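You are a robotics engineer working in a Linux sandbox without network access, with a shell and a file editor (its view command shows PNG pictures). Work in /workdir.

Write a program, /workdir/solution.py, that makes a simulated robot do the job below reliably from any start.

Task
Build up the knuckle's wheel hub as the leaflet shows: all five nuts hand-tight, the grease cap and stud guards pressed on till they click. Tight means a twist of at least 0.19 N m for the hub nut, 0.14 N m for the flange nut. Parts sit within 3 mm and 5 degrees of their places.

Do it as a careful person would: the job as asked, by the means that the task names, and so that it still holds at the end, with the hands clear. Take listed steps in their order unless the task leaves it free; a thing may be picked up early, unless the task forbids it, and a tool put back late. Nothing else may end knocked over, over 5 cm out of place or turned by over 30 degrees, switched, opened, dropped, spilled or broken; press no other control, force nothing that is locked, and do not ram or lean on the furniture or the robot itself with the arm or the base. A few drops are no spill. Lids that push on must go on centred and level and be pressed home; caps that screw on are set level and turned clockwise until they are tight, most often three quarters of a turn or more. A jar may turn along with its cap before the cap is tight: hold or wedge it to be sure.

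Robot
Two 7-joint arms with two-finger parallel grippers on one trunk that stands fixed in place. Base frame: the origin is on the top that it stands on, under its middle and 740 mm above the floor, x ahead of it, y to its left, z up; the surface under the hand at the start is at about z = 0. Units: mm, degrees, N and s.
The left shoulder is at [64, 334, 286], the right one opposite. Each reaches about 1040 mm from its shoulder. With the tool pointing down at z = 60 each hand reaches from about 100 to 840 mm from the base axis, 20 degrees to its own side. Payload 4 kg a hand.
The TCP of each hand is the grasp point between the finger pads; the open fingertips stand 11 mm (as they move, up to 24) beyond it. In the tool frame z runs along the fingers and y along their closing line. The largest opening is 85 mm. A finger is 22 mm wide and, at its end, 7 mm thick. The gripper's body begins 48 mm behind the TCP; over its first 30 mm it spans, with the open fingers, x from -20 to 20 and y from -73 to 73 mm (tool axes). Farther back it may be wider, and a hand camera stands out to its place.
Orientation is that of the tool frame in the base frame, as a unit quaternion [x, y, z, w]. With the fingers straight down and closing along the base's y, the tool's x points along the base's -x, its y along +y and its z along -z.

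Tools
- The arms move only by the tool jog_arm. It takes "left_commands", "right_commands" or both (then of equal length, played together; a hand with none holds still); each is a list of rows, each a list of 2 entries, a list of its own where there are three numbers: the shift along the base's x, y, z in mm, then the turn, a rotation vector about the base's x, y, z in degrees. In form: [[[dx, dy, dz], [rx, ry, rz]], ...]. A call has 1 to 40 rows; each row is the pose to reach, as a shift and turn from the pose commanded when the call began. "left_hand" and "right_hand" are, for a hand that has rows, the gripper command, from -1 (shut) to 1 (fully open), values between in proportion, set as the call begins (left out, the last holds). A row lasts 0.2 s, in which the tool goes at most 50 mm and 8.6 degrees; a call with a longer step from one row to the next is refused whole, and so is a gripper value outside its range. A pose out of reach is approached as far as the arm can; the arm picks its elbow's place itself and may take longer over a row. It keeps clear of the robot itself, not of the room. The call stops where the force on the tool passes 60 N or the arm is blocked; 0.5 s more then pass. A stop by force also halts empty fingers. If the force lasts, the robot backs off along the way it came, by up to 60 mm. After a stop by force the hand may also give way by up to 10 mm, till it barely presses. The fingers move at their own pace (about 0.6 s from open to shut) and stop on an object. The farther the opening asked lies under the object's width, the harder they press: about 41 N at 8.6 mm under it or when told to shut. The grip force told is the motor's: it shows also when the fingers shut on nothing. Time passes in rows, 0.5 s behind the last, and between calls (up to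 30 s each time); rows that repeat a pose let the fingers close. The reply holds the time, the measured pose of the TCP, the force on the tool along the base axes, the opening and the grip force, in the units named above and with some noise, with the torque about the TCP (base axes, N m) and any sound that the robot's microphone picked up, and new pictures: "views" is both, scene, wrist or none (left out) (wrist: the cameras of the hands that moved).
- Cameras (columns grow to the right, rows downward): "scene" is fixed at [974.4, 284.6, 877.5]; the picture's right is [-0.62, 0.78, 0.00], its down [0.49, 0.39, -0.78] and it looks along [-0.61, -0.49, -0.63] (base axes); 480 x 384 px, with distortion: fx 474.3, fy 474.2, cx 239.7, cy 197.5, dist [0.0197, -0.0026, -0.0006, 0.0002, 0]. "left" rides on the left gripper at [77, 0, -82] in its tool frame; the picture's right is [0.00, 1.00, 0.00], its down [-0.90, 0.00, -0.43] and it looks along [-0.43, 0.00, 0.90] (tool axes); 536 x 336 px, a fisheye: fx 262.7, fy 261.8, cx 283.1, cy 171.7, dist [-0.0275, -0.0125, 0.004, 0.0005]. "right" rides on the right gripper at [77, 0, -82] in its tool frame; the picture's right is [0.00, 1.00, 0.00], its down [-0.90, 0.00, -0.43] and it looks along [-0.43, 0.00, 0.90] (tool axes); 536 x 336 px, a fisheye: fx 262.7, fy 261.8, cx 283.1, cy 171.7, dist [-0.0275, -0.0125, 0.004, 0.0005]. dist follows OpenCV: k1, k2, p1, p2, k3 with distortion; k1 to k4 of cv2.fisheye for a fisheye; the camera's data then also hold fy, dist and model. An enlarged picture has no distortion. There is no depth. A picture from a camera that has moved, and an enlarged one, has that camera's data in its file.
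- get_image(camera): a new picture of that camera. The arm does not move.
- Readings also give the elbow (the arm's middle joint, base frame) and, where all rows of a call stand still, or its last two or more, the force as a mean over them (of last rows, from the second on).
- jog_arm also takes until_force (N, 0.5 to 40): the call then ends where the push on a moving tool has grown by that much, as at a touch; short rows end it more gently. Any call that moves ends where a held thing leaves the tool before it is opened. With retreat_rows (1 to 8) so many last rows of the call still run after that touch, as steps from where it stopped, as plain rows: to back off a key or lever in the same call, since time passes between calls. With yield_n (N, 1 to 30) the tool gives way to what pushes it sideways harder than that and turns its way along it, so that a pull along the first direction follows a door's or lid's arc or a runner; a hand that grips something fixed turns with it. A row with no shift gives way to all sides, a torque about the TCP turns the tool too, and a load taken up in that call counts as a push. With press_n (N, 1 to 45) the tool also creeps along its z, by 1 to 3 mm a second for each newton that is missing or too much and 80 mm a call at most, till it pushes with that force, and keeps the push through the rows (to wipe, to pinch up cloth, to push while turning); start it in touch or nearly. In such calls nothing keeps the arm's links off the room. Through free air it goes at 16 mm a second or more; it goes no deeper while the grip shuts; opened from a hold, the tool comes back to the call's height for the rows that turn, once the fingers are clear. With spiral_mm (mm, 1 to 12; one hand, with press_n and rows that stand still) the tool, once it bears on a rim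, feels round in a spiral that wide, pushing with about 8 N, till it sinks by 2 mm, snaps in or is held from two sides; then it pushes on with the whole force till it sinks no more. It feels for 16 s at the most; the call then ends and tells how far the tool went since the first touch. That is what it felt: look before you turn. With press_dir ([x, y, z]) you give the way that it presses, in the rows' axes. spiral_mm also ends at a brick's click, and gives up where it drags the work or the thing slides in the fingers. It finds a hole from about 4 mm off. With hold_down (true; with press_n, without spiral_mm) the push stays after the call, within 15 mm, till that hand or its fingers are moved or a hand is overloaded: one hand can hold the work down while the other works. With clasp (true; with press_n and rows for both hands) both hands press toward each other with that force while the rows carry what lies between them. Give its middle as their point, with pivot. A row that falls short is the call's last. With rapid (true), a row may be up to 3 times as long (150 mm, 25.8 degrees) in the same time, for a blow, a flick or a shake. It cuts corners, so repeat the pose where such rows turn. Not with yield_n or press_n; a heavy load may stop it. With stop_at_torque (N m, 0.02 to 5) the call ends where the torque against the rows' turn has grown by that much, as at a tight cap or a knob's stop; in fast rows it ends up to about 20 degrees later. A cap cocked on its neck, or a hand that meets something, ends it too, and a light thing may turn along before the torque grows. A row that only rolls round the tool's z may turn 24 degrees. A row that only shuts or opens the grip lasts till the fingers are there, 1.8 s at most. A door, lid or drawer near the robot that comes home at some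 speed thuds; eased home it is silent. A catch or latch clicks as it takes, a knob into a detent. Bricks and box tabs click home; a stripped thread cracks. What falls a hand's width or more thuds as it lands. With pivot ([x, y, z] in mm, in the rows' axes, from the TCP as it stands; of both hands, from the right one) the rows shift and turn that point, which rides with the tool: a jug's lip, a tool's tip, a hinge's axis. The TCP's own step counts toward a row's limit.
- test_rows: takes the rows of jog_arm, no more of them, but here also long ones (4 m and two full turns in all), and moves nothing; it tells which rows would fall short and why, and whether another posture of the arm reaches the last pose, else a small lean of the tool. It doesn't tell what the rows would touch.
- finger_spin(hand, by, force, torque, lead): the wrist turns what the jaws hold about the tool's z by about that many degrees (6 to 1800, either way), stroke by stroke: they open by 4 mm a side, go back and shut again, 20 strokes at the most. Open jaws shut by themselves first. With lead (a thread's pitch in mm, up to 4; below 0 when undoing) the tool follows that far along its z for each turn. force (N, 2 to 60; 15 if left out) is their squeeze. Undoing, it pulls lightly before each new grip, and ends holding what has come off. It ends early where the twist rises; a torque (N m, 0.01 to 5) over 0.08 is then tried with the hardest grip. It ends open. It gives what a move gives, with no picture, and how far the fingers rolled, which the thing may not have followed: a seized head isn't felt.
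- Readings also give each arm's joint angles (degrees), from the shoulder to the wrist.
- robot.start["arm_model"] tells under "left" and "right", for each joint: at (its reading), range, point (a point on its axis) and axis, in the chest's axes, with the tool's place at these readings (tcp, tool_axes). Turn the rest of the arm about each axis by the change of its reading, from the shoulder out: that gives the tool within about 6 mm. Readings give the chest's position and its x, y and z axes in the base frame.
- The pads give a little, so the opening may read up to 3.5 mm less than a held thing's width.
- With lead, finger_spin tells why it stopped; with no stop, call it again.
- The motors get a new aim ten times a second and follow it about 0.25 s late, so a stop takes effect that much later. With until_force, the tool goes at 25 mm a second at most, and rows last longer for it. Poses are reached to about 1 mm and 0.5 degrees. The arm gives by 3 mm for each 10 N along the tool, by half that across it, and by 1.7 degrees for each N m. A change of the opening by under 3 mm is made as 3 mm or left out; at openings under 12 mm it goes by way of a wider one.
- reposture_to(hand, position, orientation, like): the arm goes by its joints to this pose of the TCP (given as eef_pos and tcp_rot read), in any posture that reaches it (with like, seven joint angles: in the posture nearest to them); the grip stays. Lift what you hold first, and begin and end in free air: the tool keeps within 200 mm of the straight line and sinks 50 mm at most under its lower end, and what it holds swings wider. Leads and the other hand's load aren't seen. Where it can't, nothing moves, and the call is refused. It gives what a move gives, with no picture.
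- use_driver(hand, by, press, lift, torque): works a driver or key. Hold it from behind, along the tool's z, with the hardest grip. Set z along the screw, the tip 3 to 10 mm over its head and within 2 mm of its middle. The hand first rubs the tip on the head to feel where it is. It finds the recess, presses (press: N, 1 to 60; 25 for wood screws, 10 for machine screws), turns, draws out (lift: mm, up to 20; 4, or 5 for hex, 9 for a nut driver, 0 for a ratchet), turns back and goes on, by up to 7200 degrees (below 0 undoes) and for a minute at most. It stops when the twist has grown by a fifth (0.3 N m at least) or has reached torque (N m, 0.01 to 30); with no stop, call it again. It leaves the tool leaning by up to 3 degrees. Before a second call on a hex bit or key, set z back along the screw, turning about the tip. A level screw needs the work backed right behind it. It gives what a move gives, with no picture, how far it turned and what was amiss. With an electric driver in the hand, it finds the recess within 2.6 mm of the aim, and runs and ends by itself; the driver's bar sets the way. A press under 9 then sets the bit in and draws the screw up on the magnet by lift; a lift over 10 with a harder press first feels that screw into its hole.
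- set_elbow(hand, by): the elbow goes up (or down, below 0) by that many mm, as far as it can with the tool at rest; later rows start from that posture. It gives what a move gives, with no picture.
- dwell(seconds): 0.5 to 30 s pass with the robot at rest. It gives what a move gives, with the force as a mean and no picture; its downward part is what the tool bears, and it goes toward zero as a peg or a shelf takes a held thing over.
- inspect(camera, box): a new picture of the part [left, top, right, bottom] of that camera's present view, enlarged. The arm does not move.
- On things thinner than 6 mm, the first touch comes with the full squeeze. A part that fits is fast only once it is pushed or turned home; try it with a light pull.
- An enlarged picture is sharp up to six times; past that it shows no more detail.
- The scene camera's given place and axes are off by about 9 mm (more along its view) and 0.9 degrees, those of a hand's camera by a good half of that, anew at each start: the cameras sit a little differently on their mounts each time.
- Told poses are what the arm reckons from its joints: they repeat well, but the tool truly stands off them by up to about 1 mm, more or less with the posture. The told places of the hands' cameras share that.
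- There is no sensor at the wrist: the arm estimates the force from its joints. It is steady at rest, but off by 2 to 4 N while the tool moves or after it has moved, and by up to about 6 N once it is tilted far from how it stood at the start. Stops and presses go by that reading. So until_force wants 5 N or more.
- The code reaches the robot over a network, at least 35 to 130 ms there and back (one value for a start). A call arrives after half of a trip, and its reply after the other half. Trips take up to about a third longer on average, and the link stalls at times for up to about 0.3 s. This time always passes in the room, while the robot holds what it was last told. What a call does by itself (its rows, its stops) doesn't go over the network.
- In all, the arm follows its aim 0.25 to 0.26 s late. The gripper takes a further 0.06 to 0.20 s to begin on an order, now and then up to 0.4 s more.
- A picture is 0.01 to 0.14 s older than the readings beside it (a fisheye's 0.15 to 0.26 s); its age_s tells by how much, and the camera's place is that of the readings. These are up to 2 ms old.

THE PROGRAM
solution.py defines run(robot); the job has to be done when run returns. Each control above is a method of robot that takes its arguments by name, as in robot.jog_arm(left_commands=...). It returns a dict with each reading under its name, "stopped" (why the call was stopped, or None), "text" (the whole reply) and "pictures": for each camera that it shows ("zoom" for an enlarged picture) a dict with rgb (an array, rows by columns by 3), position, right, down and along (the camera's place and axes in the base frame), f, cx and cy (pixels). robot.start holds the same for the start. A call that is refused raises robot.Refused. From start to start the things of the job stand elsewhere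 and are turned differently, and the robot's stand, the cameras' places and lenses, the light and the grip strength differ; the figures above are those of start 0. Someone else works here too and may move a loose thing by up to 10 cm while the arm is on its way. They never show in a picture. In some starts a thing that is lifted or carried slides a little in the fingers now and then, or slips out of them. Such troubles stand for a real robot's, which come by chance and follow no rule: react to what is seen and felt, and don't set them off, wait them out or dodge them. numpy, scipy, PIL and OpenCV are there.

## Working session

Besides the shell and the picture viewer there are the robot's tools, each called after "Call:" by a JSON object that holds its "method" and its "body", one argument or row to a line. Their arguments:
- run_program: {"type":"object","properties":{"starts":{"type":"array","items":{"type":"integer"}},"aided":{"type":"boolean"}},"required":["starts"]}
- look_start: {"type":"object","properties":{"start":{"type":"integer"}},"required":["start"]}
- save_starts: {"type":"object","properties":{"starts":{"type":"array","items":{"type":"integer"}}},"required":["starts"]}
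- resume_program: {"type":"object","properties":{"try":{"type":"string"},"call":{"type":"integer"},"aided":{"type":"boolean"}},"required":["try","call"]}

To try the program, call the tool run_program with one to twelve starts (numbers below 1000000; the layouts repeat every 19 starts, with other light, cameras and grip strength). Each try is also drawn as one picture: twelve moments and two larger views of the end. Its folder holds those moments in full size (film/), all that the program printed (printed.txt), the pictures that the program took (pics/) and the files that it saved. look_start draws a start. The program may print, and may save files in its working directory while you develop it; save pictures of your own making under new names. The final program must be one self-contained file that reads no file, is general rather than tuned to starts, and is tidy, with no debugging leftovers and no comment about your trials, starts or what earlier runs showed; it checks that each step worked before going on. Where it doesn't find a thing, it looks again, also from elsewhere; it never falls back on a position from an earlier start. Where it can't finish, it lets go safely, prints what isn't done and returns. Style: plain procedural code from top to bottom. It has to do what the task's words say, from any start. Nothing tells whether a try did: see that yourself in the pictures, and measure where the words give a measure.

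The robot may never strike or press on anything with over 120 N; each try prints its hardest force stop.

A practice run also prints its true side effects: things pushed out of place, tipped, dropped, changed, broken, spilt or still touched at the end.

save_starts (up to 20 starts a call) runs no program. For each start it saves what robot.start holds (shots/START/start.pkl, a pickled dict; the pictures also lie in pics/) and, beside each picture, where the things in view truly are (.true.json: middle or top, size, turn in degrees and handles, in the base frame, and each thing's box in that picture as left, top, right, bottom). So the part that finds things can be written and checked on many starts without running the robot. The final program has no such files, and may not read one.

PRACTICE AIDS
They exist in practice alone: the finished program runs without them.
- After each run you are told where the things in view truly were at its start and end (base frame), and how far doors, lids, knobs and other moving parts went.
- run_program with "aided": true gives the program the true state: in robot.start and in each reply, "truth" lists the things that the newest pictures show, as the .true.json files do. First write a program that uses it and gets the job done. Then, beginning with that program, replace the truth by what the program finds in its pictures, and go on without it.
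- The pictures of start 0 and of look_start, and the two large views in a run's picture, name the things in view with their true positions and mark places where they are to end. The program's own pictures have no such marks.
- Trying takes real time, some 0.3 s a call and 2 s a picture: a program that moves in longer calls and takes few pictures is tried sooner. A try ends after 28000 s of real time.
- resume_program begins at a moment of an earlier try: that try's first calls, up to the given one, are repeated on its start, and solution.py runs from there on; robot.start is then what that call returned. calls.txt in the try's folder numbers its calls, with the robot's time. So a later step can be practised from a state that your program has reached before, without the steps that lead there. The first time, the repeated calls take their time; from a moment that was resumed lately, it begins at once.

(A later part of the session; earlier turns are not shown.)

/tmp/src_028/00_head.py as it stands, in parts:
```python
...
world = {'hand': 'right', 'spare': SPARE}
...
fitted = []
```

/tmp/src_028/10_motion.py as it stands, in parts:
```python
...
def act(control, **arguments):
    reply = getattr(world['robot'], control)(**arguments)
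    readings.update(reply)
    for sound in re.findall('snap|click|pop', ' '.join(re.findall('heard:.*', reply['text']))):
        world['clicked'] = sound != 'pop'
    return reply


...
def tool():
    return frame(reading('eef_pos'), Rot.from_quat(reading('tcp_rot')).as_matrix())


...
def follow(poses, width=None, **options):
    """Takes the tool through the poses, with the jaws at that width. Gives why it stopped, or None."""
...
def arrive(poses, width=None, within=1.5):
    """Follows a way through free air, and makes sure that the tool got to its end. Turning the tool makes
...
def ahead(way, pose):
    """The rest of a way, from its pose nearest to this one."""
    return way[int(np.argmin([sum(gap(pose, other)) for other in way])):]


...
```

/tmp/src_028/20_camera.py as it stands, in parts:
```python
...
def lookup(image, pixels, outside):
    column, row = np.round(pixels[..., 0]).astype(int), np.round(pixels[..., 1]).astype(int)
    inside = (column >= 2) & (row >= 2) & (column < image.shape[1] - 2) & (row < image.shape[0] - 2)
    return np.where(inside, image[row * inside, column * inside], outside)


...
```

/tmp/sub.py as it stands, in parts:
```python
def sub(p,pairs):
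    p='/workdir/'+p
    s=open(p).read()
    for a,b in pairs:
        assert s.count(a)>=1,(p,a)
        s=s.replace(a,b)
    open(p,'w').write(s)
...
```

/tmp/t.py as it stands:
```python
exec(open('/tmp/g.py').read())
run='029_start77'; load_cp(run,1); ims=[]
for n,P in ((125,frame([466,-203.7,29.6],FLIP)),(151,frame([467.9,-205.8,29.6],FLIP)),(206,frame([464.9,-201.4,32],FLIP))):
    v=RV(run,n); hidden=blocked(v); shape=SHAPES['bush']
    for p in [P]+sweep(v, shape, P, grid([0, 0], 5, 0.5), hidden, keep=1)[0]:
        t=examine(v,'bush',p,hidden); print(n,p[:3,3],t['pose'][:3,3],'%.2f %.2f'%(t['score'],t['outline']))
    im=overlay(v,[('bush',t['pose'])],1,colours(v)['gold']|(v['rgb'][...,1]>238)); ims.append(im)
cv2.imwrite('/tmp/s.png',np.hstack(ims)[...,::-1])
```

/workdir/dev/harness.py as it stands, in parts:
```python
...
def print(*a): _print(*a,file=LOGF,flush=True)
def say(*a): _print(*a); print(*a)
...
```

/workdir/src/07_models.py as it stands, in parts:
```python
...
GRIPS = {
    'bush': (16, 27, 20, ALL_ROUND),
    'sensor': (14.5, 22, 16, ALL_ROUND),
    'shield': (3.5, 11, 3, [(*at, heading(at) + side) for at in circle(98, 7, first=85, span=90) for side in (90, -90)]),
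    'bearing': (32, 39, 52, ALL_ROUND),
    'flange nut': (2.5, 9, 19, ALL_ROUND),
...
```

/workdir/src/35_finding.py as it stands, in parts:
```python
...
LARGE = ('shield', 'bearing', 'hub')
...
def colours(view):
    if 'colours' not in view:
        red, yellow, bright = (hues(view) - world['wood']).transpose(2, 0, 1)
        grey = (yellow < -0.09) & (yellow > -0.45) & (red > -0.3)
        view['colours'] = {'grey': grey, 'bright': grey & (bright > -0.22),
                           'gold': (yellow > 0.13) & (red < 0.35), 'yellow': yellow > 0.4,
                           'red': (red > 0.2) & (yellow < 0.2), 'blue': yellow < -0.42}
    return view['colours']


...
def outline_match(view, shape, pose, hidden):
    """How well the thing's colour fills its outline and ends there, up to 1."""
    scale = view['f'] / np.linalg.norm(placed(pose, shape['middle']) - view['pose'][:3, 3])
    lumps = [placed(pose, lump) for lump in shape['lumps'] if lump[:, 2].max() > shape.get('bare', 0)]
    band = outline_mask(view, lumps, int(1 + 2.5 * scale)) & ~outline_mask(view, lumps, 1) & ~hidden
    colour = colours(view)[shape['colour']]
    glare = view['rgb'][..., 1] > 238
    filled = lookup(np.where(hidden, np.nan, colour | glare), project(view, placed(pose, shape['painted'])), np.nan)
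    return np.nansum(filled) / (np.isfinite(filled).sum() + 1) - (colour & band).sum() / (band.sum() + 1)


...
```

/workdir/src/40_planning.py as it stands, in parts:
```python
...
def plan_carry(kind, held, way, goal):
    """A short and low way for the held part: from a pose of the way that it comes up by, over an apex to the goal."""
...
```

View /tmp/s.png

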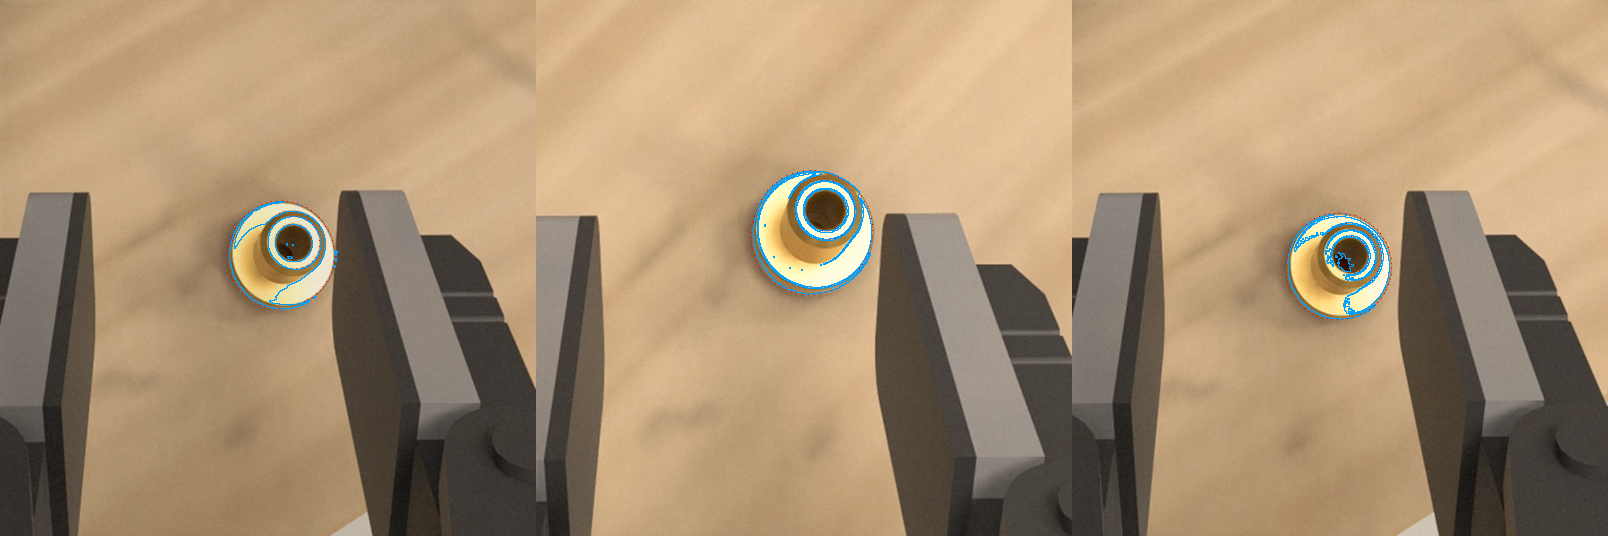

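```bash
cd /workdir; export OMP_NUM_THREADS=1 OPENBLAS_NUM_THREADS=1; cat > /tmp/e.py <<'E'
exec(open('/tmp/sub.py').read())
sub('src/35_finding.py',[("    glare = view['rgb'][..., 1] > 238\n    filled = lookup(np.where(hidden, np.nan, colour | glare), project","    unknown = hidden | colours(view)['glare'] & ~colour\n    filled = lookup(np.where(unknown, np.nan, colour), project"),
("'yellow': yellow > 0.4,\n","'yellow': yellow > 0.4,\n"),
("'blue': yellow < -0.42}","'blue': yellow < -0.42, 'glare': bright > 0.18}")])
E
python3 /tmp/e.py; python3 /tmp/t.py; (python3 /tmp/replay.py 028_start{114,77,78,82,85,87} 026_start{68,73} > /tmp/o1 2>&1 &  python3 /tmp/replay.py 028_start{88,92,94,84,89,91} 026_start{66,69} > /tmp/o2 2>&1; wait); cat /tmp/o1 /tmp/o2 | sed 's/DIFF hub holder[^|]*//'
cat > /tmp/stress.py <<'E'

# ---- practice only: let go of each part once on its way
CAP=7000
class Skip(Exception): pass
RNG=np.random.default_rng(); DROP=[False]
_carry=carry
def carry(kind,held,way,goal):
    if not DROP[0] or goal[2,3]<200: return _carry(kind,held,way,goal)
    DROP[0]=False
    route=plan_carry(kind,held,ahead(world['way'],tool()),goal)
    world['way']=route+ahead(way,goal)
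    k=int(RNG.integers(2,len(route)-1))
    arrive(route[:k],within=5); print('   DROP',kind,k,len(route),tool()[:3,3])
    follow(route[k:k+3],GRIPS[kind][2]+14); world['held']=None
    raise RuntimeError('the held thing left the tool')
_fetch=fetch
def fetch(kind,seat):
    try: return _fetch(kind,seat)
    except LookupError as e:
        if 'to be seen' in str(e) or world['spare']==0: raise Skip(str(e))
        raise
_install=install
def install(kind,seat):
    DROP[0]=RNG.random()<(0.4 if kind in LARGE else 0.85)
    try: _install(kind,seat)
    except (Skip,RuntimeError) as e:
        say('SKIPPED',kind,e); r=act('get_image',camera='scene'); cv2.imwrite(f'scene{N[0]:04d}.png',r['pictures']['scene']['rgb'][...,::-1])
        for t in r.get('truth',[]):
            if t['name'].endswith(kind): print('   LOST?',t['name'],t['centre'],t['yaw'],t['tilt'])
        fitted.append(dict(kind=kind,pose=seat))
        if kind in LARGE: raise
E
python3 dev/build.py --extra /tmp/stress.py
```

```text
125 [ 466.  -203.7   29.6] [ 466.61 -202.76   29.16] 1.06 0.78
125 [ 467.  -200.7   29.6] [ 467.06 -200.88   30.4 ] 1.54 0.87
151 [ 467.9 -205.8   29.6] [ 467.73 -205.27   29.42] 0.63 0.51
151 [ 466.9 -200.8   29.6] [ 466.74 -200.76   30.6 ] 1.60 0.91
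206 [ 464.9 -201.4   32. ] [ 466.64 -201.88   32.07] 1.60 0.89
206 [ 466.9 -201.9   32. ] [ 466.71 -201.98   32.94] 1.66 0.90
028_start114 23s 
028_start77 23s 
028_start78 20s 
028_start82 20s 
028_start85 21s 
028_start87 21s | DIFF hub nut [195. 172.   6.] d2.5 tilt 0->0 s1.88->1.80
026_start68 21s | DIFF guard [ 195. -150.   12.] d2.2 tilt 0->0 s1.74->1.70
026_start73 24s DIFF rack [326. -38.  13.] d3.1 tilt 0->0 s1.63->1.63
028_start88 21s 
028_start92 24s 
028_start94 22s 
028_start84 18s 
028_start89 23s | EXTRA bush [481.  32.   0.] tilt 0 s1.81
028_start91 25s EXTRA bush [481.  24.   0.] tilt 0 s1.73
026_start66 23s 
026_start69 20s 
1853 lines
```

Call:
{"method": "run_program", "body": {
  "starts": [98,99,100,102,105,109,112,133,97,101,104,108],
  "aided": true
}}

```text
start 98: the program ran to its end; ended at 1199 s after 634 calls; force stops 0; side effects: none; picture: runs/032_start98/film.png
truly, at the start (base frame, mm): splash shield middle [237.0, -557.0, 8.0], turned 13.0 degrees; bearing unit middle [437.0, -494.0, 24.0], turned 120.0 degrees; grease seal middle [380.0, -749.0, 4.0], turned 117.0 degrees; wheel hub middle [155.0, -88.0, 38.0], turned -64.0 degrees; hub washer middle [215.0, 85.0, 14.0], turned 90.0 degrees; guide bush middle [368.0, -128.0, 15.0], turned -26.0 degrees; guide bush middle [458.0, 37.0, 15.0], turned -165.0 degrees; speed sensor middle [466.0, -26.0, 19.0], turned -54.0 degrees; flange nut middle [450.0, -30.0, 7.0], turned 50.0 degrees; flange nut middle [449.0, -263.0, 7.0], turned -8.0 degrees; flange nut middle [363.0, 60.0, 7.0], turned -30.0 degrees; flange nut middle [276.0, 151.0, 7.0], turned -137.0 degrees; hub nut middle [274.0, 236.0, 7.0], turned 107.0 degrees; grease cap middle [430.0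, -194.0, 12.0], turned 43.0 degrees; stud guard middle [389.0, 8.0, 13.0], turned 82.0 degrees; stud guard middle [358.0, 185.0, 13.0], turned 176.0 degrees
truly, at the end (base frame, mm): splash shield middle [243.0, -957.0, 3.0], turned 116.0 degrees; bearing unit middle [437.0, -494.0, 24.0], turned 120.0 degrees; grease seal middle [380.0, -749.0, 4.0], turned 117.0 degrees; wheel hub middle [155.0, -88.0, 38.0], turned -64.0 degrees; hub washer middle [215.0, 85.0, 14.0], turned 90.0 degrees; guide bush middle [405.0, -362.0, 220.0], turned 102.0 degrees; guide bush middle [405.0, -234.0, 220.0], turned 163.0 degrees; speed sensor middle [215.0, -65.0, 14.0], turned 120.0 degrees; flange nut middle [450.0, -30.0, 7.0], turned 50.0 degrees; flange nut middle [449.0, -263.0, 7.0], turned -8.0 degrees; flange nut middle [363.0, 60.0, 7.0], turned -30.0 degrees; flange nut middle [276.0, 151.0, 7.0], turned -137.0 degrees; hub nut middle [274.0, 236.0, 7.0], turned 107.0 degrees; grease cap middle [430.0, -194.0, 12.0], turned 43.0 degrees; stud guard middle [389.0, 8.0, 13.0], turned 82.0 degrees; stud guard middle [358.0, 185.0, 13.0], turned 176.0 degrees
SKIPPED sensor there is no way to grasp the sensor
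SKIPPED shield no shield is to be seen
world['spare']==0: raise Skip(str(e))
                                                    ^^^^^^^^^^^^^^^^^^
<run_path>.Skip: no shield is to be seen

failed in step shield 1196.8

start 99: the program ran to its end; ended at 4372 s after 1711 calls; force stops 0; side effects: none; picture: runs/032_start99/film.png
truly, at the start (base frame, mm): splash shield middle [217.0, -525.0, 8.0], turned -178.0 degrees; bearing unit middle [408.0, -538.0, 24.0], turned -10.0 degrees; grease seal middle [254.0, -824.0, 4.0], turned 84.0 degrees; wheel hub middle [155.0, -77.0, 38.0], turned -7.0 degrees; hub washer middle [215.0, 85.0, 14.0], turned 90.0 degrees; guide bush middle [415.0, -398.0, 15.0], turned 55.0 degrees; guide bush middle [432.0, -247.0, 15.0], turned 112.0 degrees; speed sensor middle [176.0, 80.0, 19.0], turned -168.0 degrees; flange nut middle [330.0, 176.0, 7.0], turned -127.0 degrees; flange nut middle [301.0, 105.0, 7.0], turned 1.0 degrees; flange nut middle [404.0, -135.0, 7.0], turned -180.0 degrees; flange nut middle [144.0, 7.0, 7.0], turned -119.0 degrees; hub nut middle [192.0, 20.0, 7.0], turned -29.0 degrees; grease cap middle [129.0, 137.0, 12.0], turned 36.0 degrees; stud guard middle [381.0, -2.0, 13.0], turned 29.0 degrees; stud guard middle [393.0, -47.0, 13.0], turned 64.0 degrees
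truly, at the end (base frame, mm): splash shield middle [299.0, -316.0, 237.0], turned 89.0 degrees; bearing unit middle [315.0, -300.0, 231.0], turned 90.0 degrees; grease seal middle [314.0, -368.0, 235.0], turned -148.0 degrees; wheel hub middle [315.0, -300.0, 246.0], turned -90.0 degrees; hub washer middle [314.0, 14.0, 28.0], turned -70.0 degrees; guide bush middle [405.0, -362.0, 220.0], turned -134.0 degrees; guide bush middle [405.0, -234.0, 220.0], turned 36.0 degrees; speed sensor middle [274.0, -213.0, 237.0], turned -113.0 degrees; flange nut middle [301.0, -50.0, 9.0], turned 7.0 degrees; flange nut middle [279.0, -257.0, 243.0], turned -65.0 degrees; flange nut middle [279.0, -343.0, 243.0], turned 135.0 degrees; flange nut middle [351.0, -257.0, 243.0], turned -171.0 degrees; hub nut middle [315.0, -300.0, 285.0], turned -89.0 degrees; grease cap middle [315.0, -300.0, 285.0], turned 82.0 degrees; stud guard middle [350.0, -266.0, 274.0], turned -11.0 degrees; stud guard middle [437.0, -53.0, 9.0], turned 23.0 degrees
SKIPPED flange nut there is no way to grasp the flange nut
SKIPPED seal no seal is to be seen
SKIPPED washer there is no way to grasp the washer
ct
    if time.time()-T0>CAP: raise Late('wall time is up')
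                           ^^^^^^^^^^^^^^^^^^^^^^^^^^^^^
<run_path>.Late: wall time is up

failed in step guard 4371.9

start 100: the program ran to its end; ended at 851 s after 477 calls; force stops 0; side effects: kh sensor on the floor; picture: runs/032_start100/film.png
truly, at the start (base frame, mm): splash shield middle [187.0, -693.0, 8.0], turned -6.0 degrees; bearing unit middle [353.0, -647.0, 24.0], turned -97.0 degrees; grease seal middle [241.0, -545.0, 4.0], turned -72.0 degrees; wheel hub middle [130.0, -139.0, 38.0], turned -159.0 degrees; hub washer middle [215.0, 85.0, 14.0], turned 90.0 degrees; guide bush middle [440.0, 167.0, 15.0], turned -62.0 degrees; guide bush middle [469.0, -143.0, 15.0], turned 118.0 degrees; speed sensor middle [494.0, 7.0, 19.0], turned -141.0 degrees; flange nut middle [198.0, 196.0, 7.0], turned -108.0 degrees; flange nut middle [259.0, 39.0, 7.0], turned 71.0 degrees; flange nut middle [378.0, 60.0, 7.0], turned 10.0 degrees; flange nut middle [416.0, -314.0, 7.0], turned -169.0 degrees; hub nut middle [273.0, -144.0, 7.0], turned -32.0 degrees; grease cap middle [423.0, -28.0, 12.0], turned -119.0 degrees; stud guard middle [166.0, 46.0, 13.0], turned -98.0 degrees; stud guard middle [395.0, -140.0, 13.0], turned 101.0 degrees
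truly, at the end (base frame, mm): splash shield middle [298.0, -317.0, 242.0], turned 90.0 degrees; bearing unit middle [309.0, -367.0, 252.0], turned -89.0 degrees; grease seal middle [241.0, -545.0, 4.0], turned -72.0 degrees; wheel hub middle [130.0, -139.0, 38.0], turned -159.0 degrees; hub washer middle [215.0, 85.0, 14.0], turned 90.0 degrees; guide bush middle [405.0, -234.0, 220.0], turned -104.0 degrees; guide bush middle [405.0, -362.0, 220.0], turned 72.0 degrees; speed sensor middle [473.0, -32.0, -732.0], turned -142.0 degrees; flange nut middle [198.0, 196.0, 7.0], turned -108.0 degrees; flange nut middle [259.0, 39.0, 7.0], turned 71.0 degrees; flange nut middle [378.0, 60.0, 7.0], turned 10.0 degrees; flange nut middle [416.0, -314.0, 7.0], turned -169.0 degrees; hub nut middle [273.0, -144.0, 7.0], turned -32.0 degrees; grease cap middle [423.0, -28.0, 12.0], turned -119.0 degrees; stud guard middle [166.0, 46.0, 13.0], turned -98.0 degrees; stud guard middle [395.0, -140.0, 13.0], turned 101.0 degrees
SKIPPED sensor no sensor is to be seen
SKIPPED bearing no bearing is to be seen
orld['spare']==0: raise Skip(str(e))
                                                    ^^^^^^^^^^^^^^^^^^
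<run_path>.Skip: no bearing is to be seen

failed in step bearing 848.0

start 102: the program ran to its end; ended at 1332 s after 665 calls; force stops 0; side effects: none; picture: runs/032_start102/film.png
truly, at the start (base frame, mm): splash shield middle [307.0, -697.0, 8.0], turned 30.0 degrees; bearing unit middle [235.0, -472.0, 24.0], turned 32.0 degrees; grease seal middle [366.0, -509.0, 4.0], turned 168.0 degrees; wheel hub middle [108.0, -138.0, 38.0], turned 58.0 degrees; hub washer middle [215.0, 85.0, 14.0], turned 90.0 degrees; guide bush middle [462.0, -317.0, 15.0], turned 97.0 degrees; guide bush middle [256.0, -128.0, 15.0], turned 103.0 degrees; speed sensor middle [486.0, 11.0, 19.0], turned 171.0 degrees; flange nut middle [457.0, -402.0, 7.0], turned 164.0 degrees; flange nut middle [437.0, -104.0, 7.0], turned -48.0 degrees; flange nut middle [461.0, -245.0, 7.0], turned -146.0 degrees; flange nut middle [374.0, -153.0, 7.0], turned 106.0 degrees; hub nut middle [402.0, 160.0, 7.0], turned -145.0 degrees; grease cap middle [144.0, 5.0, 12.0], turned -1.0 degrees; stud guard middle [248.0, 9.0, 13.0], turned 66.0 degrees; stud guard middle [469.0, -189.0, 13.0], turned -15.0 degrees
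truly, at the end (base frame, mm): splash shield middle [215.0, -574.0, 18.0], turned -156.0 degrees; bearing unit middle [235.0, -472.0, 24.0], turned 32.0 degrees; grease seal middle [369.0, -542.0, 4.0], turned -148.0 degrees; wheel hub middle [108.0, -138.0, 38.0], turned 58.0 degrees; hub washer middle [215.0, 85.0, 14.0], turned 90.0 degrees; guide bush middle [405.0, -234.0, 220.0], turned 107.0 degrees; guide bush middle [374.0, -167.0, 8.0], turned 33.0 degrees; speed sensor middle [273.0, -208.0, 242.0], turned -169.0 degrees; flange nut middle [457.0, -402.0, 7.0], turned 164.0 degrees; flange nut middle [437.0, -104.0, 7.0], turned -48.0 degrees; flange nut middle [461.0, -245.0, 7.0], turned -146.0 degrees; flange nut middle [316.0, 139.0, 9.0], turned -62.0 degrees; hub nut middle [402.0, 160.0, 7.0], turned -145.0 degrees; grease cap middle [144.0, 5.0, 12.0], turned -1.0 degrees; stud guard middle [258.0, 215.0, 13.0], turned 92.0 degrees; stud guard middle [469.0, -189.0, 13.0], turned -15.0 degrees
SKIPPED bush there is no way to grasp the bush
SKIPPED sensor no sensor is to be seen
SKIPPED shield no shield is to be seen
world['spare']==0: raise Skip(str(e))
                                                    ^^^^^^^^^^^^^^^^^^
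<run_path>.Skip: no shield is to be seen

failed in step shield 1329.1

start 105: the program ran to its end; ended at 769 s after 412 calls; force stops 0; side effects: none; picture: runs/032_start105/film.png
truly, at the start (base frame, mm): splash shield middle [220.0, -582.0, 8.0], turned 29.0 degrees; bearing unit middle [421.0, -583.0, 24.0], turned 146.0 degrees; grease seal middle [263.0, -753.0, 4.0], turned 73.0 degrees; wheel hub middle [163.0, -148.0, 38.0], turned -6.0 degrees; hub washer middle [215.0, 85.0, 14.0], turned 90.0 degrees; guide bush middle [270.0, 35.0, 15.0], turned 25.0 degrees; guide bush middle [458.0, 30.0, 15.0], turned -90.0 degrees; speed sensor middle [211.0, 52.0, 19.0], turned 73.0 degrees; flange nut middle [70.0, -87.0, 7.0], turned -137.0 degrees; flange nut middle [287.0, -54.0, 7.0], turned 28.0 degrees; flange nut middle [396.0, 14.0, 7.0], turned 155.0 degrees; flange nut middle [460.0, -291.0, 7.0], turned 53.0 degrees; hub nut middle [320.0, 222.0, 7.0], turned 129.0 degrees; grease cap middle [420.0, -142.0, 12.0], turned -161.0 degrees; stud guard middle [378.0, 238.0, 13.0], turned 75.0 degrees; stud guard middle [297.0, 100.0, 13.0], turned 67.0 degrees
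truly, at the end (base frame, mm): splash shield middle [299.0, -317.0, 243.0], turned 90.0 degrees; bearing unit middle [328.0, -374.0, 259.0], turned -116.0 degrees; grease seal middle [263.0, -753.0, 4.0], turned 73.0 degrees; wheel hub middle [163.0, -148.0, 38.0], turned -6.0 degrees; hub washer middle [214.0, 92.0, 14.0], turned 89.0 degrees; guide bush middle [405.0, -234.0, 220.0], turned -19.0 degrees; guide bush middle [405.0, -362.0, 220.0], turned -85.0 degrees; speed sensor middle [274.0, -213.0, 237.0], turned 170.0 degrees; flange nut middle [70.0, -87.0, 7.0], turned -137.0 degrees; flange nut middle [287.0, -54.0, 7.0], turned 28.0 degrees; flange nut middle [396.0, 14.0, 7.0], turned 155.0 degrees; flange nut middle [460.0, -291.0, 7.0], turned 53.0 degrees; hub nut middle [320.0, 222.0, 7.0], turned 129.0 degrees; grease cap middle [420.0, -142.0, 12.0], turned -161.0 degrees; stud guard middle [378.0, 238.0, 13.0], turned 75.0 degrees; stud guard middle [297.0, 100.0, 13.0], turned 67.0 degrees
SKIPPED bearing no bearing is to be seen
orld['spare']==0: raise Skip(str(e))
                                                    ^^^^^^^^^^^^^^^^^^
<run_path>.Skip: no bearing is to be seen

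failed in step bearing 767.2

start 109: the program ran to its end; ended at 880 s after 429 calls; force stops 0; side effects: kh bearing on the floor; picture: runs/032_start109/film.png
truly, at the start (base frame, mm): splash shield middle [218.0, -541.0, 8.0], turned -98.0 degrees; bearing unit middle [406.0, -541.0, 24.0], turned -67.0 degrees; grease seal middle [389.0, -731.0, 4.0], turned -132.0 degrees; wheel hub middle [205.0, -129.0, 38.0], turned 175.0 degrees; hub washer middle [215.0, 85.0, 14.0], turned 90.0 degrees; guide bush middle [193.0, 28.0, 15.0], turned 153.0 degrees; guide bush middle [149.0, 173.0, 15.0], turned -59.0 degrees; speed sensor middle [293.0, 80.0, 19.0], turned -6.0 degrees; flange nut middle [379.0, -77.0, 7.0], turned -164.0 degrees; flange nut middle [121.0, 21.0, 7.0], turned 89.0 degrees; flange nut middle [348.0, 170.0, 7.0], turned -138.0 degrees; flange nut middle [371.0, -155.0, 7.0], turned 31.0 degrees; hub nut middle [498.0, 21.0, 7.0], turned -1.0 degrees; grease cap middle [235.0, 225.0, 12.0], turned -11.0 degrees; stud guard middle [301.0, -142.0, 13.0], turned 95.0 degrees; stud guard middle [428.0, 1.0, 13.0], turned 12.0 degrees
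truly, at the end (base frame, mm): splash shield middle [300.0, -316.0, 237.0], turned 90.0 degrees; bearing unit middle [912.0, -1929.0, -716.0], turned 129.0 degrees; grease seal middle [389.0, -731.0, 4.0], turned -132.0 degrees; wheel hub middle [205.0, -129.0, 38.0], turned 175.0 degrees; hub washer middle [215.0, 85.0, 14.0], turned 90.0 degrees; guide bush middle [405.0, -362.0, 220.0], turned -124.0 degrees; guide bush middle [405.0, -234.0, 220.0], turned -120.0 degrees; speed sensor middle [274.0, -213.0, 237.0], turned -22.0 degrees; flange nut middle [379.0, -77.0, 7.0], turned -164.0 degrees; flange nut middle [121.0, 21.0, 7.0], turned 89.0 degrees; flange nut middle [348.0, 170.0, 7.0], turned -138.0 degrees; flange nut middle [371.0, -155.0, 7.0], turned 31.0 degrees; hub nut middle [498.0, 21.0, 7.0], turned -1.0 degrees; grease cap middle [235.0, 225.0, 12.0], turned -11.0 degrees; stud guard middle [410.0, 89.0, 13.0], turned 103.0 degrees; stud guard middle [428.0, 1.0, 13.0], turned 12.0 degrees
SKIPPED bearing no bearing is to be seen
orld['spare']==0: raise Skip(str(e))
                                                    ^^^^^^^^^^^^^^^^^^
<run_path>.Skip: no bearing is to be seen

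failed in step bearing 876.5

start 112: the program ran to its end; ended at 4602 s after 2090 calls; force stops 0; side effects: kh nut3 on the floor; picture: runs/032_start112/film.png
truly, at the start (base frame, mm): splash shield middle [193.0, -532.0, 8.0], turned 71.0 degrees; bearing unit middle [407.0, -520.0, 24.0], turned 20.0 degrees; grease seal middle [404.0, -687.0, 4.0], turned -125.0 degrees; wheel hub middle [145.0, 49.0, 38.0], turned 19.0 degrees; hub washer middle [215.0, 135.0, 14.0], turned 90.0 degrees; guide bush middle [101.0, -40.0, 15.0], turned 60.0 degrees; guide bush middle [180.0, -51.0, 15.0], turned -29.0 degrees; speed sensor middle [222.0, -75.0, 19.0], turned -49.0 degrees; flange nut middle [458.0, -86.0, 7.0], turned -158.0 degrees; flange nut middle [475.0, -270.0, 7.0], turned 136.0 degrees; flange nut middle [367.0, 107.0, 7.0], turned 113.0 degrees; flange nut middle [404.0, -202.0, 7.0], turned -133.0 degrees; hub nut middle [129.0, 184.0, 7.0], turned 112.0 degrees; grease cap middle [286.0, 261.0, 12.0], turned 146.0 degrees; stud guard middle [395.0, -47.0, 13.0], turned -81.0 degrees; stud guard middle [259.0, -61.0, 13.0], turned 180.0 degrees
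truly, at the end (base frame, mm): splash shield middle [300.0, -265.0, 237.0], turned 90.0 degrees; bearing unit middle [315.0, -250.0, 231.0], turned 90.0 degrees; grease seal middle [315.0, -250.0, 255.0], turned -60.0 degrees; wheel hub middle [315.0, -250.0, 250.0], turned 0.0 degrees; hub washer middle [315.0, -250.0, 277.0], turned 18.0 degrees; guide bush middle [405.0, -184.0, 220.0], turned 89.0 degrees; guide bush middle [362.0, 39.0, 9.0], turned -111.0 degrees; speed sensor middle [274.0, -163.0, 237.0], turned 68.0 degrees; flange nut middle [351.0, -207.0, 243.0], turned 169.0 degrees; flange nut middle [279.0, -207.0, 243.0], turned 132.0 degrees; flange nut middle [350.0, -230.0, 243.0], turned -144.0 degrees; flange nut middle [3154.0, -276.0, -733.0], turned -36.0 degrees; hub nut middle [315.0, -250.0, 285.0], turned 4.0 degrees; grease cap middle [315.0, -250.0, 288.0], turned 157.0 degrees; stud guard middle [350.0, -215.0, 278.0], turned -95.0 degrees; stud guard middle [280.0, -270.0, 278.0], turned 101.0 degrees
SKIPPED bush there is no way to grasp the bush
SKIPPED flange nut no flange nut is to be seen
SKIPPED flange nut no flange nut is to be seen
ct
    if time.time()-T0>CAP: raise Late('wall time is up')
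                           ^^^^^^^^^^^^^^^^^^^^^^^^^^^^^
<run_path>.Late: wall time is up

failed in step guard 4601.8

start 133: the program ran to its end; ended at 4829 s after 1988 calls; force stops 0; side effects: kh guard0 on the floor; kh bush1 on the floor; picture: runs/032_start133/film.png
truly, at the start (base frame, mm): splash shield middle [198.0, -703.0, 8.0], turned -178.0 degrees; bearing unit middle [407.0, -584.0, 24.0], turned 10.0 degrees; grease seal middle [415.0, -385.0, 4.0], turned -122.0 degrees; wheel hub middle [144.0, -14.0, 38.0], turned 0.0 degrees; hub washer middle [215.0, 85.0, 14.0], turned 90.0 degrees; guide bush middle [215.0, -68.0, 13.0], turned 42.0 degrees; guide bush middle [430.0, -90.0, 15.0], turned 27.0 degrees; speed sensor middle [233.0, -256.0, 29.0], turned 48.0 degrees; flange nut middle [410.0, 57.0, 7.0], turned -166.0 degrees; flange nut middle [65.0, 47.0, 7.0], turned -114.0 degrees; flange nut middle [283.0, 83.0, 7.0], turned 135.0 degrees; flange nut middle [229.0, 162.0, 7.0], turned -125.0 degrees; hub nut middle [91.0, -177.0, 7.0], turned 164.0 degrees; grease cap middle [166.0, 154.0, 12.0], turned 96.0 degrees; stud guard middle [406.0, -228.0, 13.0], turned 37.0 degrees; stud guard middle [384.0, -97.0, 13.0], turned -113.0 degrees
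truly, at the end (base frame, mm): splash shield middle [299.0, -316.0, 237.0], turned 90.0 degrees; bearing unit middle [315.0, -300.0, 231.0], turned -90.0 degrees; wheel hub middle [315.0, -300.0, 250.0], turned 89.0 degrees; hub washer middle [315.0, -300.0, 277.0], turned 38.0 degrees; guide bush middle [405.0, -234.0, 220.0], turned 18.0 degrees; guide bush middle [486.0, -371.0, -731.0], turned 148.0 degrees; speed sensor middle [225.0, -262.0, 18.0], turned 178.0 degrees; flange nut middle [351.0, -257.0, 243.0], turned 139.0 degrees; flange nut middle [279.0, -343.0, 243.0], turned 136.0 degrees; flange nut middle [279.0, -257.0, 243.0], turned 46.0 degrees; flange nut middle [190.0, -164.0, 7.0], turned -143.0 degrees; hub nut middle [315.0, -300.0, 285.0], turned 102.0 degrees; grease cap middle [315.0, -300.0, 288.0], turned 14.0 degrees; stud guard middle [1072.0, -235.0, -731.0], turned -115.0 degrees; stud guard middle [281.0, -265.0, 278.0], turned -166.0 degrees; stud guard middle [299.0, -165.0, 9.0], turned 83.0 degrees
SKIPPED bush no bush is to be seen
SKIPPED sensor there is no way to grasp the sensor
SKIPPED flange nut there is no way to grasp the flange nut
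SKIPPED guard there is no way to grasp the guard
SKIPPED guard there is no way to grasp the guard
finished at 4801.7 wall 6763

start 97: the program ran to its end; ended at 501 s after 284 calls; force stops 0; side effects: kh shield is still touched; picture: runs/032_start97/film.png
truly, at the start (base frame, mm): splash shield middle [217.0, -626.0, 8.0], turned -30.0 degrees; bearing unit middle [310.0, -400.0, 24.0], turned -60.0 degrees; grease seal middle [396.0, -636.0, 4.0], turned -118.0 degrees; wheel hub middle [233.0, -56.0, 38.0], turned 175.0 degrees; hub washer middle [215.0, 185.0, 14.0], turned 90.0 degrees; guide bush middle [471.0, -332.0, 15.0], turned 17.0 degrees; guide bush middle [479.0, -217.0, 15.0], turned 103.0 degrees; speed sensor middle [224.0, 87.0, 8.0], turned -6.0 degrees; flange nut middle [324.0, 204.0, 7.0], turned 96.0 degrees; flange nut middle [147.0, 56.0, 7.0], turned -140.0 degrees; flange nut middle [394.0, -24.0, 7.0], turned 12.0 degrees; flange nut middle [443.0, 19.0, 7.0], turned -72.0 degrees; hub nut middle [48.0, 82.0, 7.0], turned -22.0 degrees; grease cap middle [84.0, -101.0, 12.0], turned 161.0 degrees; stud guard middle [455.0, 103.0, 13.0], turned 42.0 degrees; stud guard middle [431.0, -72.0, 13.0], turned -147.0 degrees
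truly, at the end (base frame, mm): splash shield middle [190.0, -364.0, 37.0], turned 87.0 degrees; bearing unit middle [311.0, -401.0, 24.0], turned -58.0 degrees; grease seal middle [396.0, -636.0, 4.0], turned -118.0 degrees; wheel hub middle [233.0, -56.0, 38.0], turned 175.0 degrees; hub washer middle [215.0, 185.0, 14.0], turned 90.0 degrees; guide bush middle [405.0, -262.0, 220.0], turned 48.0 degrees; guide bush middle [405.0, -134.0, 220.0], turned 119.0 degrees; speed sensor middle [274.0, -113.0, 237.0], turned -76.0 degrees; flange nut middle [324.0, 204.0, 7.0], turned 96.0 degrees; flange nut middle [147.0, 56.0, 7.0], turned -140.0 degrees; flange nut middle [394.0, -24.0, 7.0], turned 12.0 degrees; flange nut middle [443.0, 19.0, 7.0], turned -72.0 degrees; hub nut middle [48.0, 82.0, 7.0], turned -22.0 degrees; grease cap middle [84.0, -101.0, 12.0], turned 161.0 degrees; stud guard middle [455.0, 103.0, 13.0], turned 42.0 degrees; stud guard middle [431.0, -72.0, 13.0], turned -147.0 degrees
SKIPPED shield no shield is to be seen
world['spare']==0: raise Skip(str(e))
                                                    ^^^^^^^^^^^^^^^^^^
<run_path>.Skip: no shield is to be seen

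failed in step shield 498.4

start 101: the program ran to its end; ended at 1008 s after 566 calls; force stops 0; side effects: kh bush1 on the floor; picture: runs/032_start101/film.png
truly, at the start (base frame, mm): splash shield middle [217.0, -703.0, 8.0], turned -74.0 degrees; bearing unit middle [419.0, -533.0, 24.0], turned 117.0 degrees; grease seal middle [466.0, -700.0, 4.0], turned 128.0 degrees; wheel hub middle [215.0, -65.0, 42.0], turned 90.0 degrees; hub washer middle [215.0, 85.0, 14.0], turned 90.0 degrees; guide bush middle [91.0, -11.0, 15.0], turned -142.0 degrees; guide bush middle [423.0, -285.0, 15.0], turned -59.0 degrees; speed sensor middle [130.0, -127.0, 19.0], turned 178.0 degrees; flange nut middle [180.0, -163.0, 7.0], turned 113.0 degrees; flange nut middle [354.0, 168.0, 7.0], turned 26.0 degrees; flange nut middle [434.0, -232.0, 7.0], turned -117.0 degrees; flange nut middle [496.0, -240.0, 7.0], turned -155.0 degrees; hub nut middle [414.0, 115.0, 7.0], turned -122.0 degrees; grease cap middle [408.0, -44.0, 12.0], turned 21.0 degrees; stud guard middle [442.0, -369.0, 13.0], turned 137.0 degrees; stud guard middle [459.0, -164.0, 13.0], turned -102.0 degrees
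truly, at the end (base frame, mm): splash shield middle [279.0, -334.0, 246.0], turned 79.0 degrees; bearing unit middle [419.0, -533.0, 24.0], turned 117.0 degrees; grease seal middle [466.0, -700.0, 4.0], turned 128.0 degrees; wheel hub middle [411.0, 39.0, 38.0], turned 87.0 degrees; hub washer middle [215.0, 85.0, 14.0], turned 90.0 degrees; guide bush middle [405.0, -234.0, 220.0], turned 144.0 degrees; guide bush middle [719.0, -297.0, -725.0], turned -127.0 degrees; speed sensor middle [274.0, -213.0, 237.0], turned -171.0 degrees; flange nut middle [180.0, -163.0, 7.0], turned 113.0 degrees; flange nut middle [354.0, 168.0, 7.0], turned 26.0 degrees; flange nut middle [434.0, -232.0, 7.0], turned -117.0 degrees; flange nut middle [496.0, -240.0, 7.0], turned -155.0 degrees; hub nut middle [414.0, 115.0, 7.0], turned -122.0 degrees; grease cap middle [262.0, 215.0, 12.0], turned 51.0 degrees; stud guard middle [442.0, -369.0, 13.0], turned 137.0 degrees; stud guard middle [459.0, -164.0, 13.0], turned -102.0 degrees
SKIPPED bush no bush is to be seen
SKIPPED shield no shield is to be seen
world['spare']==0: raise Skip(str(e))
                                                    ^^^^^^^^^^^^^^^^^^
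<run_path>.Skip: no shield is to be seen

failed in step shield 1005.6

start 104: the program ran to its end; ended at 2594 s after 1276 calls; force stops 0; side effects: kh bush0 on the floor; picture: runs/032_start104/film.png
truly, at the start (base frame, mm): splash shield middle [159.0, -603.0, 8.0], turned -69.0 degrees; bearing unit middle [438.0, -487.0, 24.0], turned 114.0 degrees; grease seal middle [407.0, -620.0, 4.0], turned -104.0 degrees; wheel hub middle [226.0, -140.0, 36.0], turned 22.0 degrees; hub washer middle [215.0, 85.0, 14.0], turned 90.0 degrees; guide bush middle [475.0, -77.0, 15.0], turned 52.0 degrees; guide bush middle [57.0, -239.0, 15.0], turned -178.0 degrees; speed sensor middle [173.0, -221.0, 29.0], turned -165.0 degrees; flange nut middle [403.0, 5.0, 7.0], turned 91.0 degrees; flange nut middle [25.0, -141.0, 7.0], turned 38.0 degrees; flange nut middle [414.0, -274.0, 7.0], turned -102.0 degrees; flange nut middle [425.0, -53.0, 7.0], turned 155.0 degrees; hub nut middle [302.0, 193.0, 7.0], turned -173.0 degrees; grease cap middle [307.0, 89.0, 12.0], turned -57.0 degrees; stud guard middle [388.0, 126.0, 13.0], turned 44.0 degrees; stud guard middle [431.0, -233.0, 13.0], turned -82.0 degrees
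truly, at the end (base frame, mm): splash shield middle [299.0, -315.0, 237.0], turned 90.0 degrees; bearing unit middle [406.0, -368.0, 30.0], turned 113.0 degrees; grease seal middle [407.0, -620.0, 4.0], turned -104.0 degrees; wheel hub middle [226.0, -140.0, 36.0], turned 22.0 degrees; hub washer middle [215.0, 85.0, 14.0], turned 90.0 degrees; guide bush middle [1684.0, 355.0, -731.0], turned 142.0 degrees; guide bush middle [405.0, -234.0, 220.0], turned 164.0 degrees; speed sensor middle [274.0, -213.0, 237.0], turned -61.0 degrees; flange nut middle [403.0, 5.0, 7.0], turned 91.0 degrees; flange nut middle [25.0, -141.0, 7.0], turned 38.0 degrees; flange nut middle [414.0, -274.0, 7.0], turned -102.0 degrees; flange nut middle [425.0, -53.0, 7.0], turned 155.0 degrees; hub nut middle [302.0, 193.0, 7.0], turned -173.0 degrees; grease cap middle [307.0, 89.0, 12.0], turned -57.0 degrees; stud guard middle [388.0, 126.0, 13.0], turned 44.0 degrees; stud guard middle [431.0, -233.0, 13.0], turned -82.0 degrees
SKIPPED bush no bush is to be seen
SKIPPED bearing the bearing could not be fitted
^
  File "solution.py", line 1688, in install
    raise RuntimeError(f'the {kind} could not be fitted')
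RuntimeError: the bearing could not be fitted

failed in step bearing 2586.8

start 108: the program ran to its end; ended at 690 s after 358 calls; force stops 0; side effects: none; picture: runs/032_start108/film.png
truly, at the start (base frame, mm): splash shield middle [225.0, -696.0, 8.0], turned -63.0 degrees; bearing unit middle [435.0, -463.0, 24.0], turned 180.0 degrees; grease seal middle [417.0, -355.0, 4.0], turned -177.0 degrees; wheel hub middle [165.0, -96.0, 38.0], turned -60.0 degrees; hub washer middle [215.0, 85.0, 14.0], turned 90.0 degrees; guide bush middle [190.0, 12.0, 15.0], turned 7.0 degrees; guide bush middle [481.0, 33.0, 15.0], turned -176.0 degrees; speed sensor middle [392.0, -195.0, 19.0], turned -62.0 degrees; flange nut middle [277.0, 22.0, 7.0], turned -117.0 degrees; flange nut middle [483.0, -33.0, 7.0], turned -121.0 degrees; flange nut middle [119.0, 69.0, 7.0], turned -130.0 degrees; flange nut middle [381.0, 154.0, 7.0], turned -11.0 degrees; hub nut middle [381.0, -97.0, 7.0], turned 75.0 degrees; grease cap middle [422.0, 73.0, 12.0], turned 60.0 degrees; stud guard middle [323.0, -142.0, 13.0], turned -55.0 degrees; stud guard middle [424.0, -56.0, 13.0], turned 173.0 degrees
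truly, at the end (base frame, mm): splash shield middle [140.0, -583.0, 8.0], turned -114.0 degrees; bearing unit middle [435.0, -463.0, 24.0], turned 180.0 degrees; grease seal middle [417.0, -355.0, 4.0], turned -177.0 degrees; wheel hub middle [165.0, -96.0, 38.0], turned -60.0 degrees; hub washer middle [215.0, 85.0, 14.0], turned 90.0 degrees; guide bush middle [405.0, -362.0, 220.0], turned 162.0 degrees; guide bush middle [405.0, -234.0, 220.0], turned 154.0 degrees; speed sensor middle [348.0, -8.0, 8.0], turned 167.0 degrees; flange nut middle [277.0, 22.0, 7.0], turned -117.0 degrees; flange nut middle [483.0, -33.0, 7.0], turned -121.0 degrees; flange nut middle [119.0, 69.0, 7.0], turned -130.0 degrees; flange nut middle [381.0, 154.0, 7.0], turned -11.0 degrees; hub nut middle [381.0, -97.0, 7.0], turned 75.0 degrees; grease cap middle [422.0, 73.0, 12.0], turned 60.0 degrees; stud guard middle [323.0, -142.0, 13.0], turned -55.0 degrees; stud guard middle [424.0, -56.0, 13.0], turned 173.0 degrees
SKIPPED sensor there is no way to grasp the sensor
SKIPPED shield no shield is to be seen
world['spare']==0: raise Skip(str(e))
                                                    ^^^^^^^^^^^^^^^^^^
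<run_path>.Skip: no shield is to be seen

failed in step shield 686.7
```

```bash
cd /workdir; ls; ls runs | tail -30; wc -l src/*
```

```text
dev
pics
runs
shots
solution.py
src
start0
v
026_start76
026_start95
027_start66
028_start114
028_start77
028_start78
028_start82
028_start84
028_start85
028_start87
028_start88
028_start89
028_start91
028_start92
028_start94
029_start77
030_start78
031_start88
032_start100
032_start101
032_start102
032_start104
032_start105
032_start108
032_start109
032_start112
032_start133
032_start97
032_start98
032_start99
   28 src/00_head.py
   56 src/02_frames.py
  127 src/05_shapes.py
  128 src/07_models.py
  199 src/10_motion.py
  164 src/20_camera.py
   64 src/30_knuckle.py
  237 src/35_finding.py
  271 src/40_planning.py
  439 src/50_steps.py
   23 src/60_run.py
 1736 total
```

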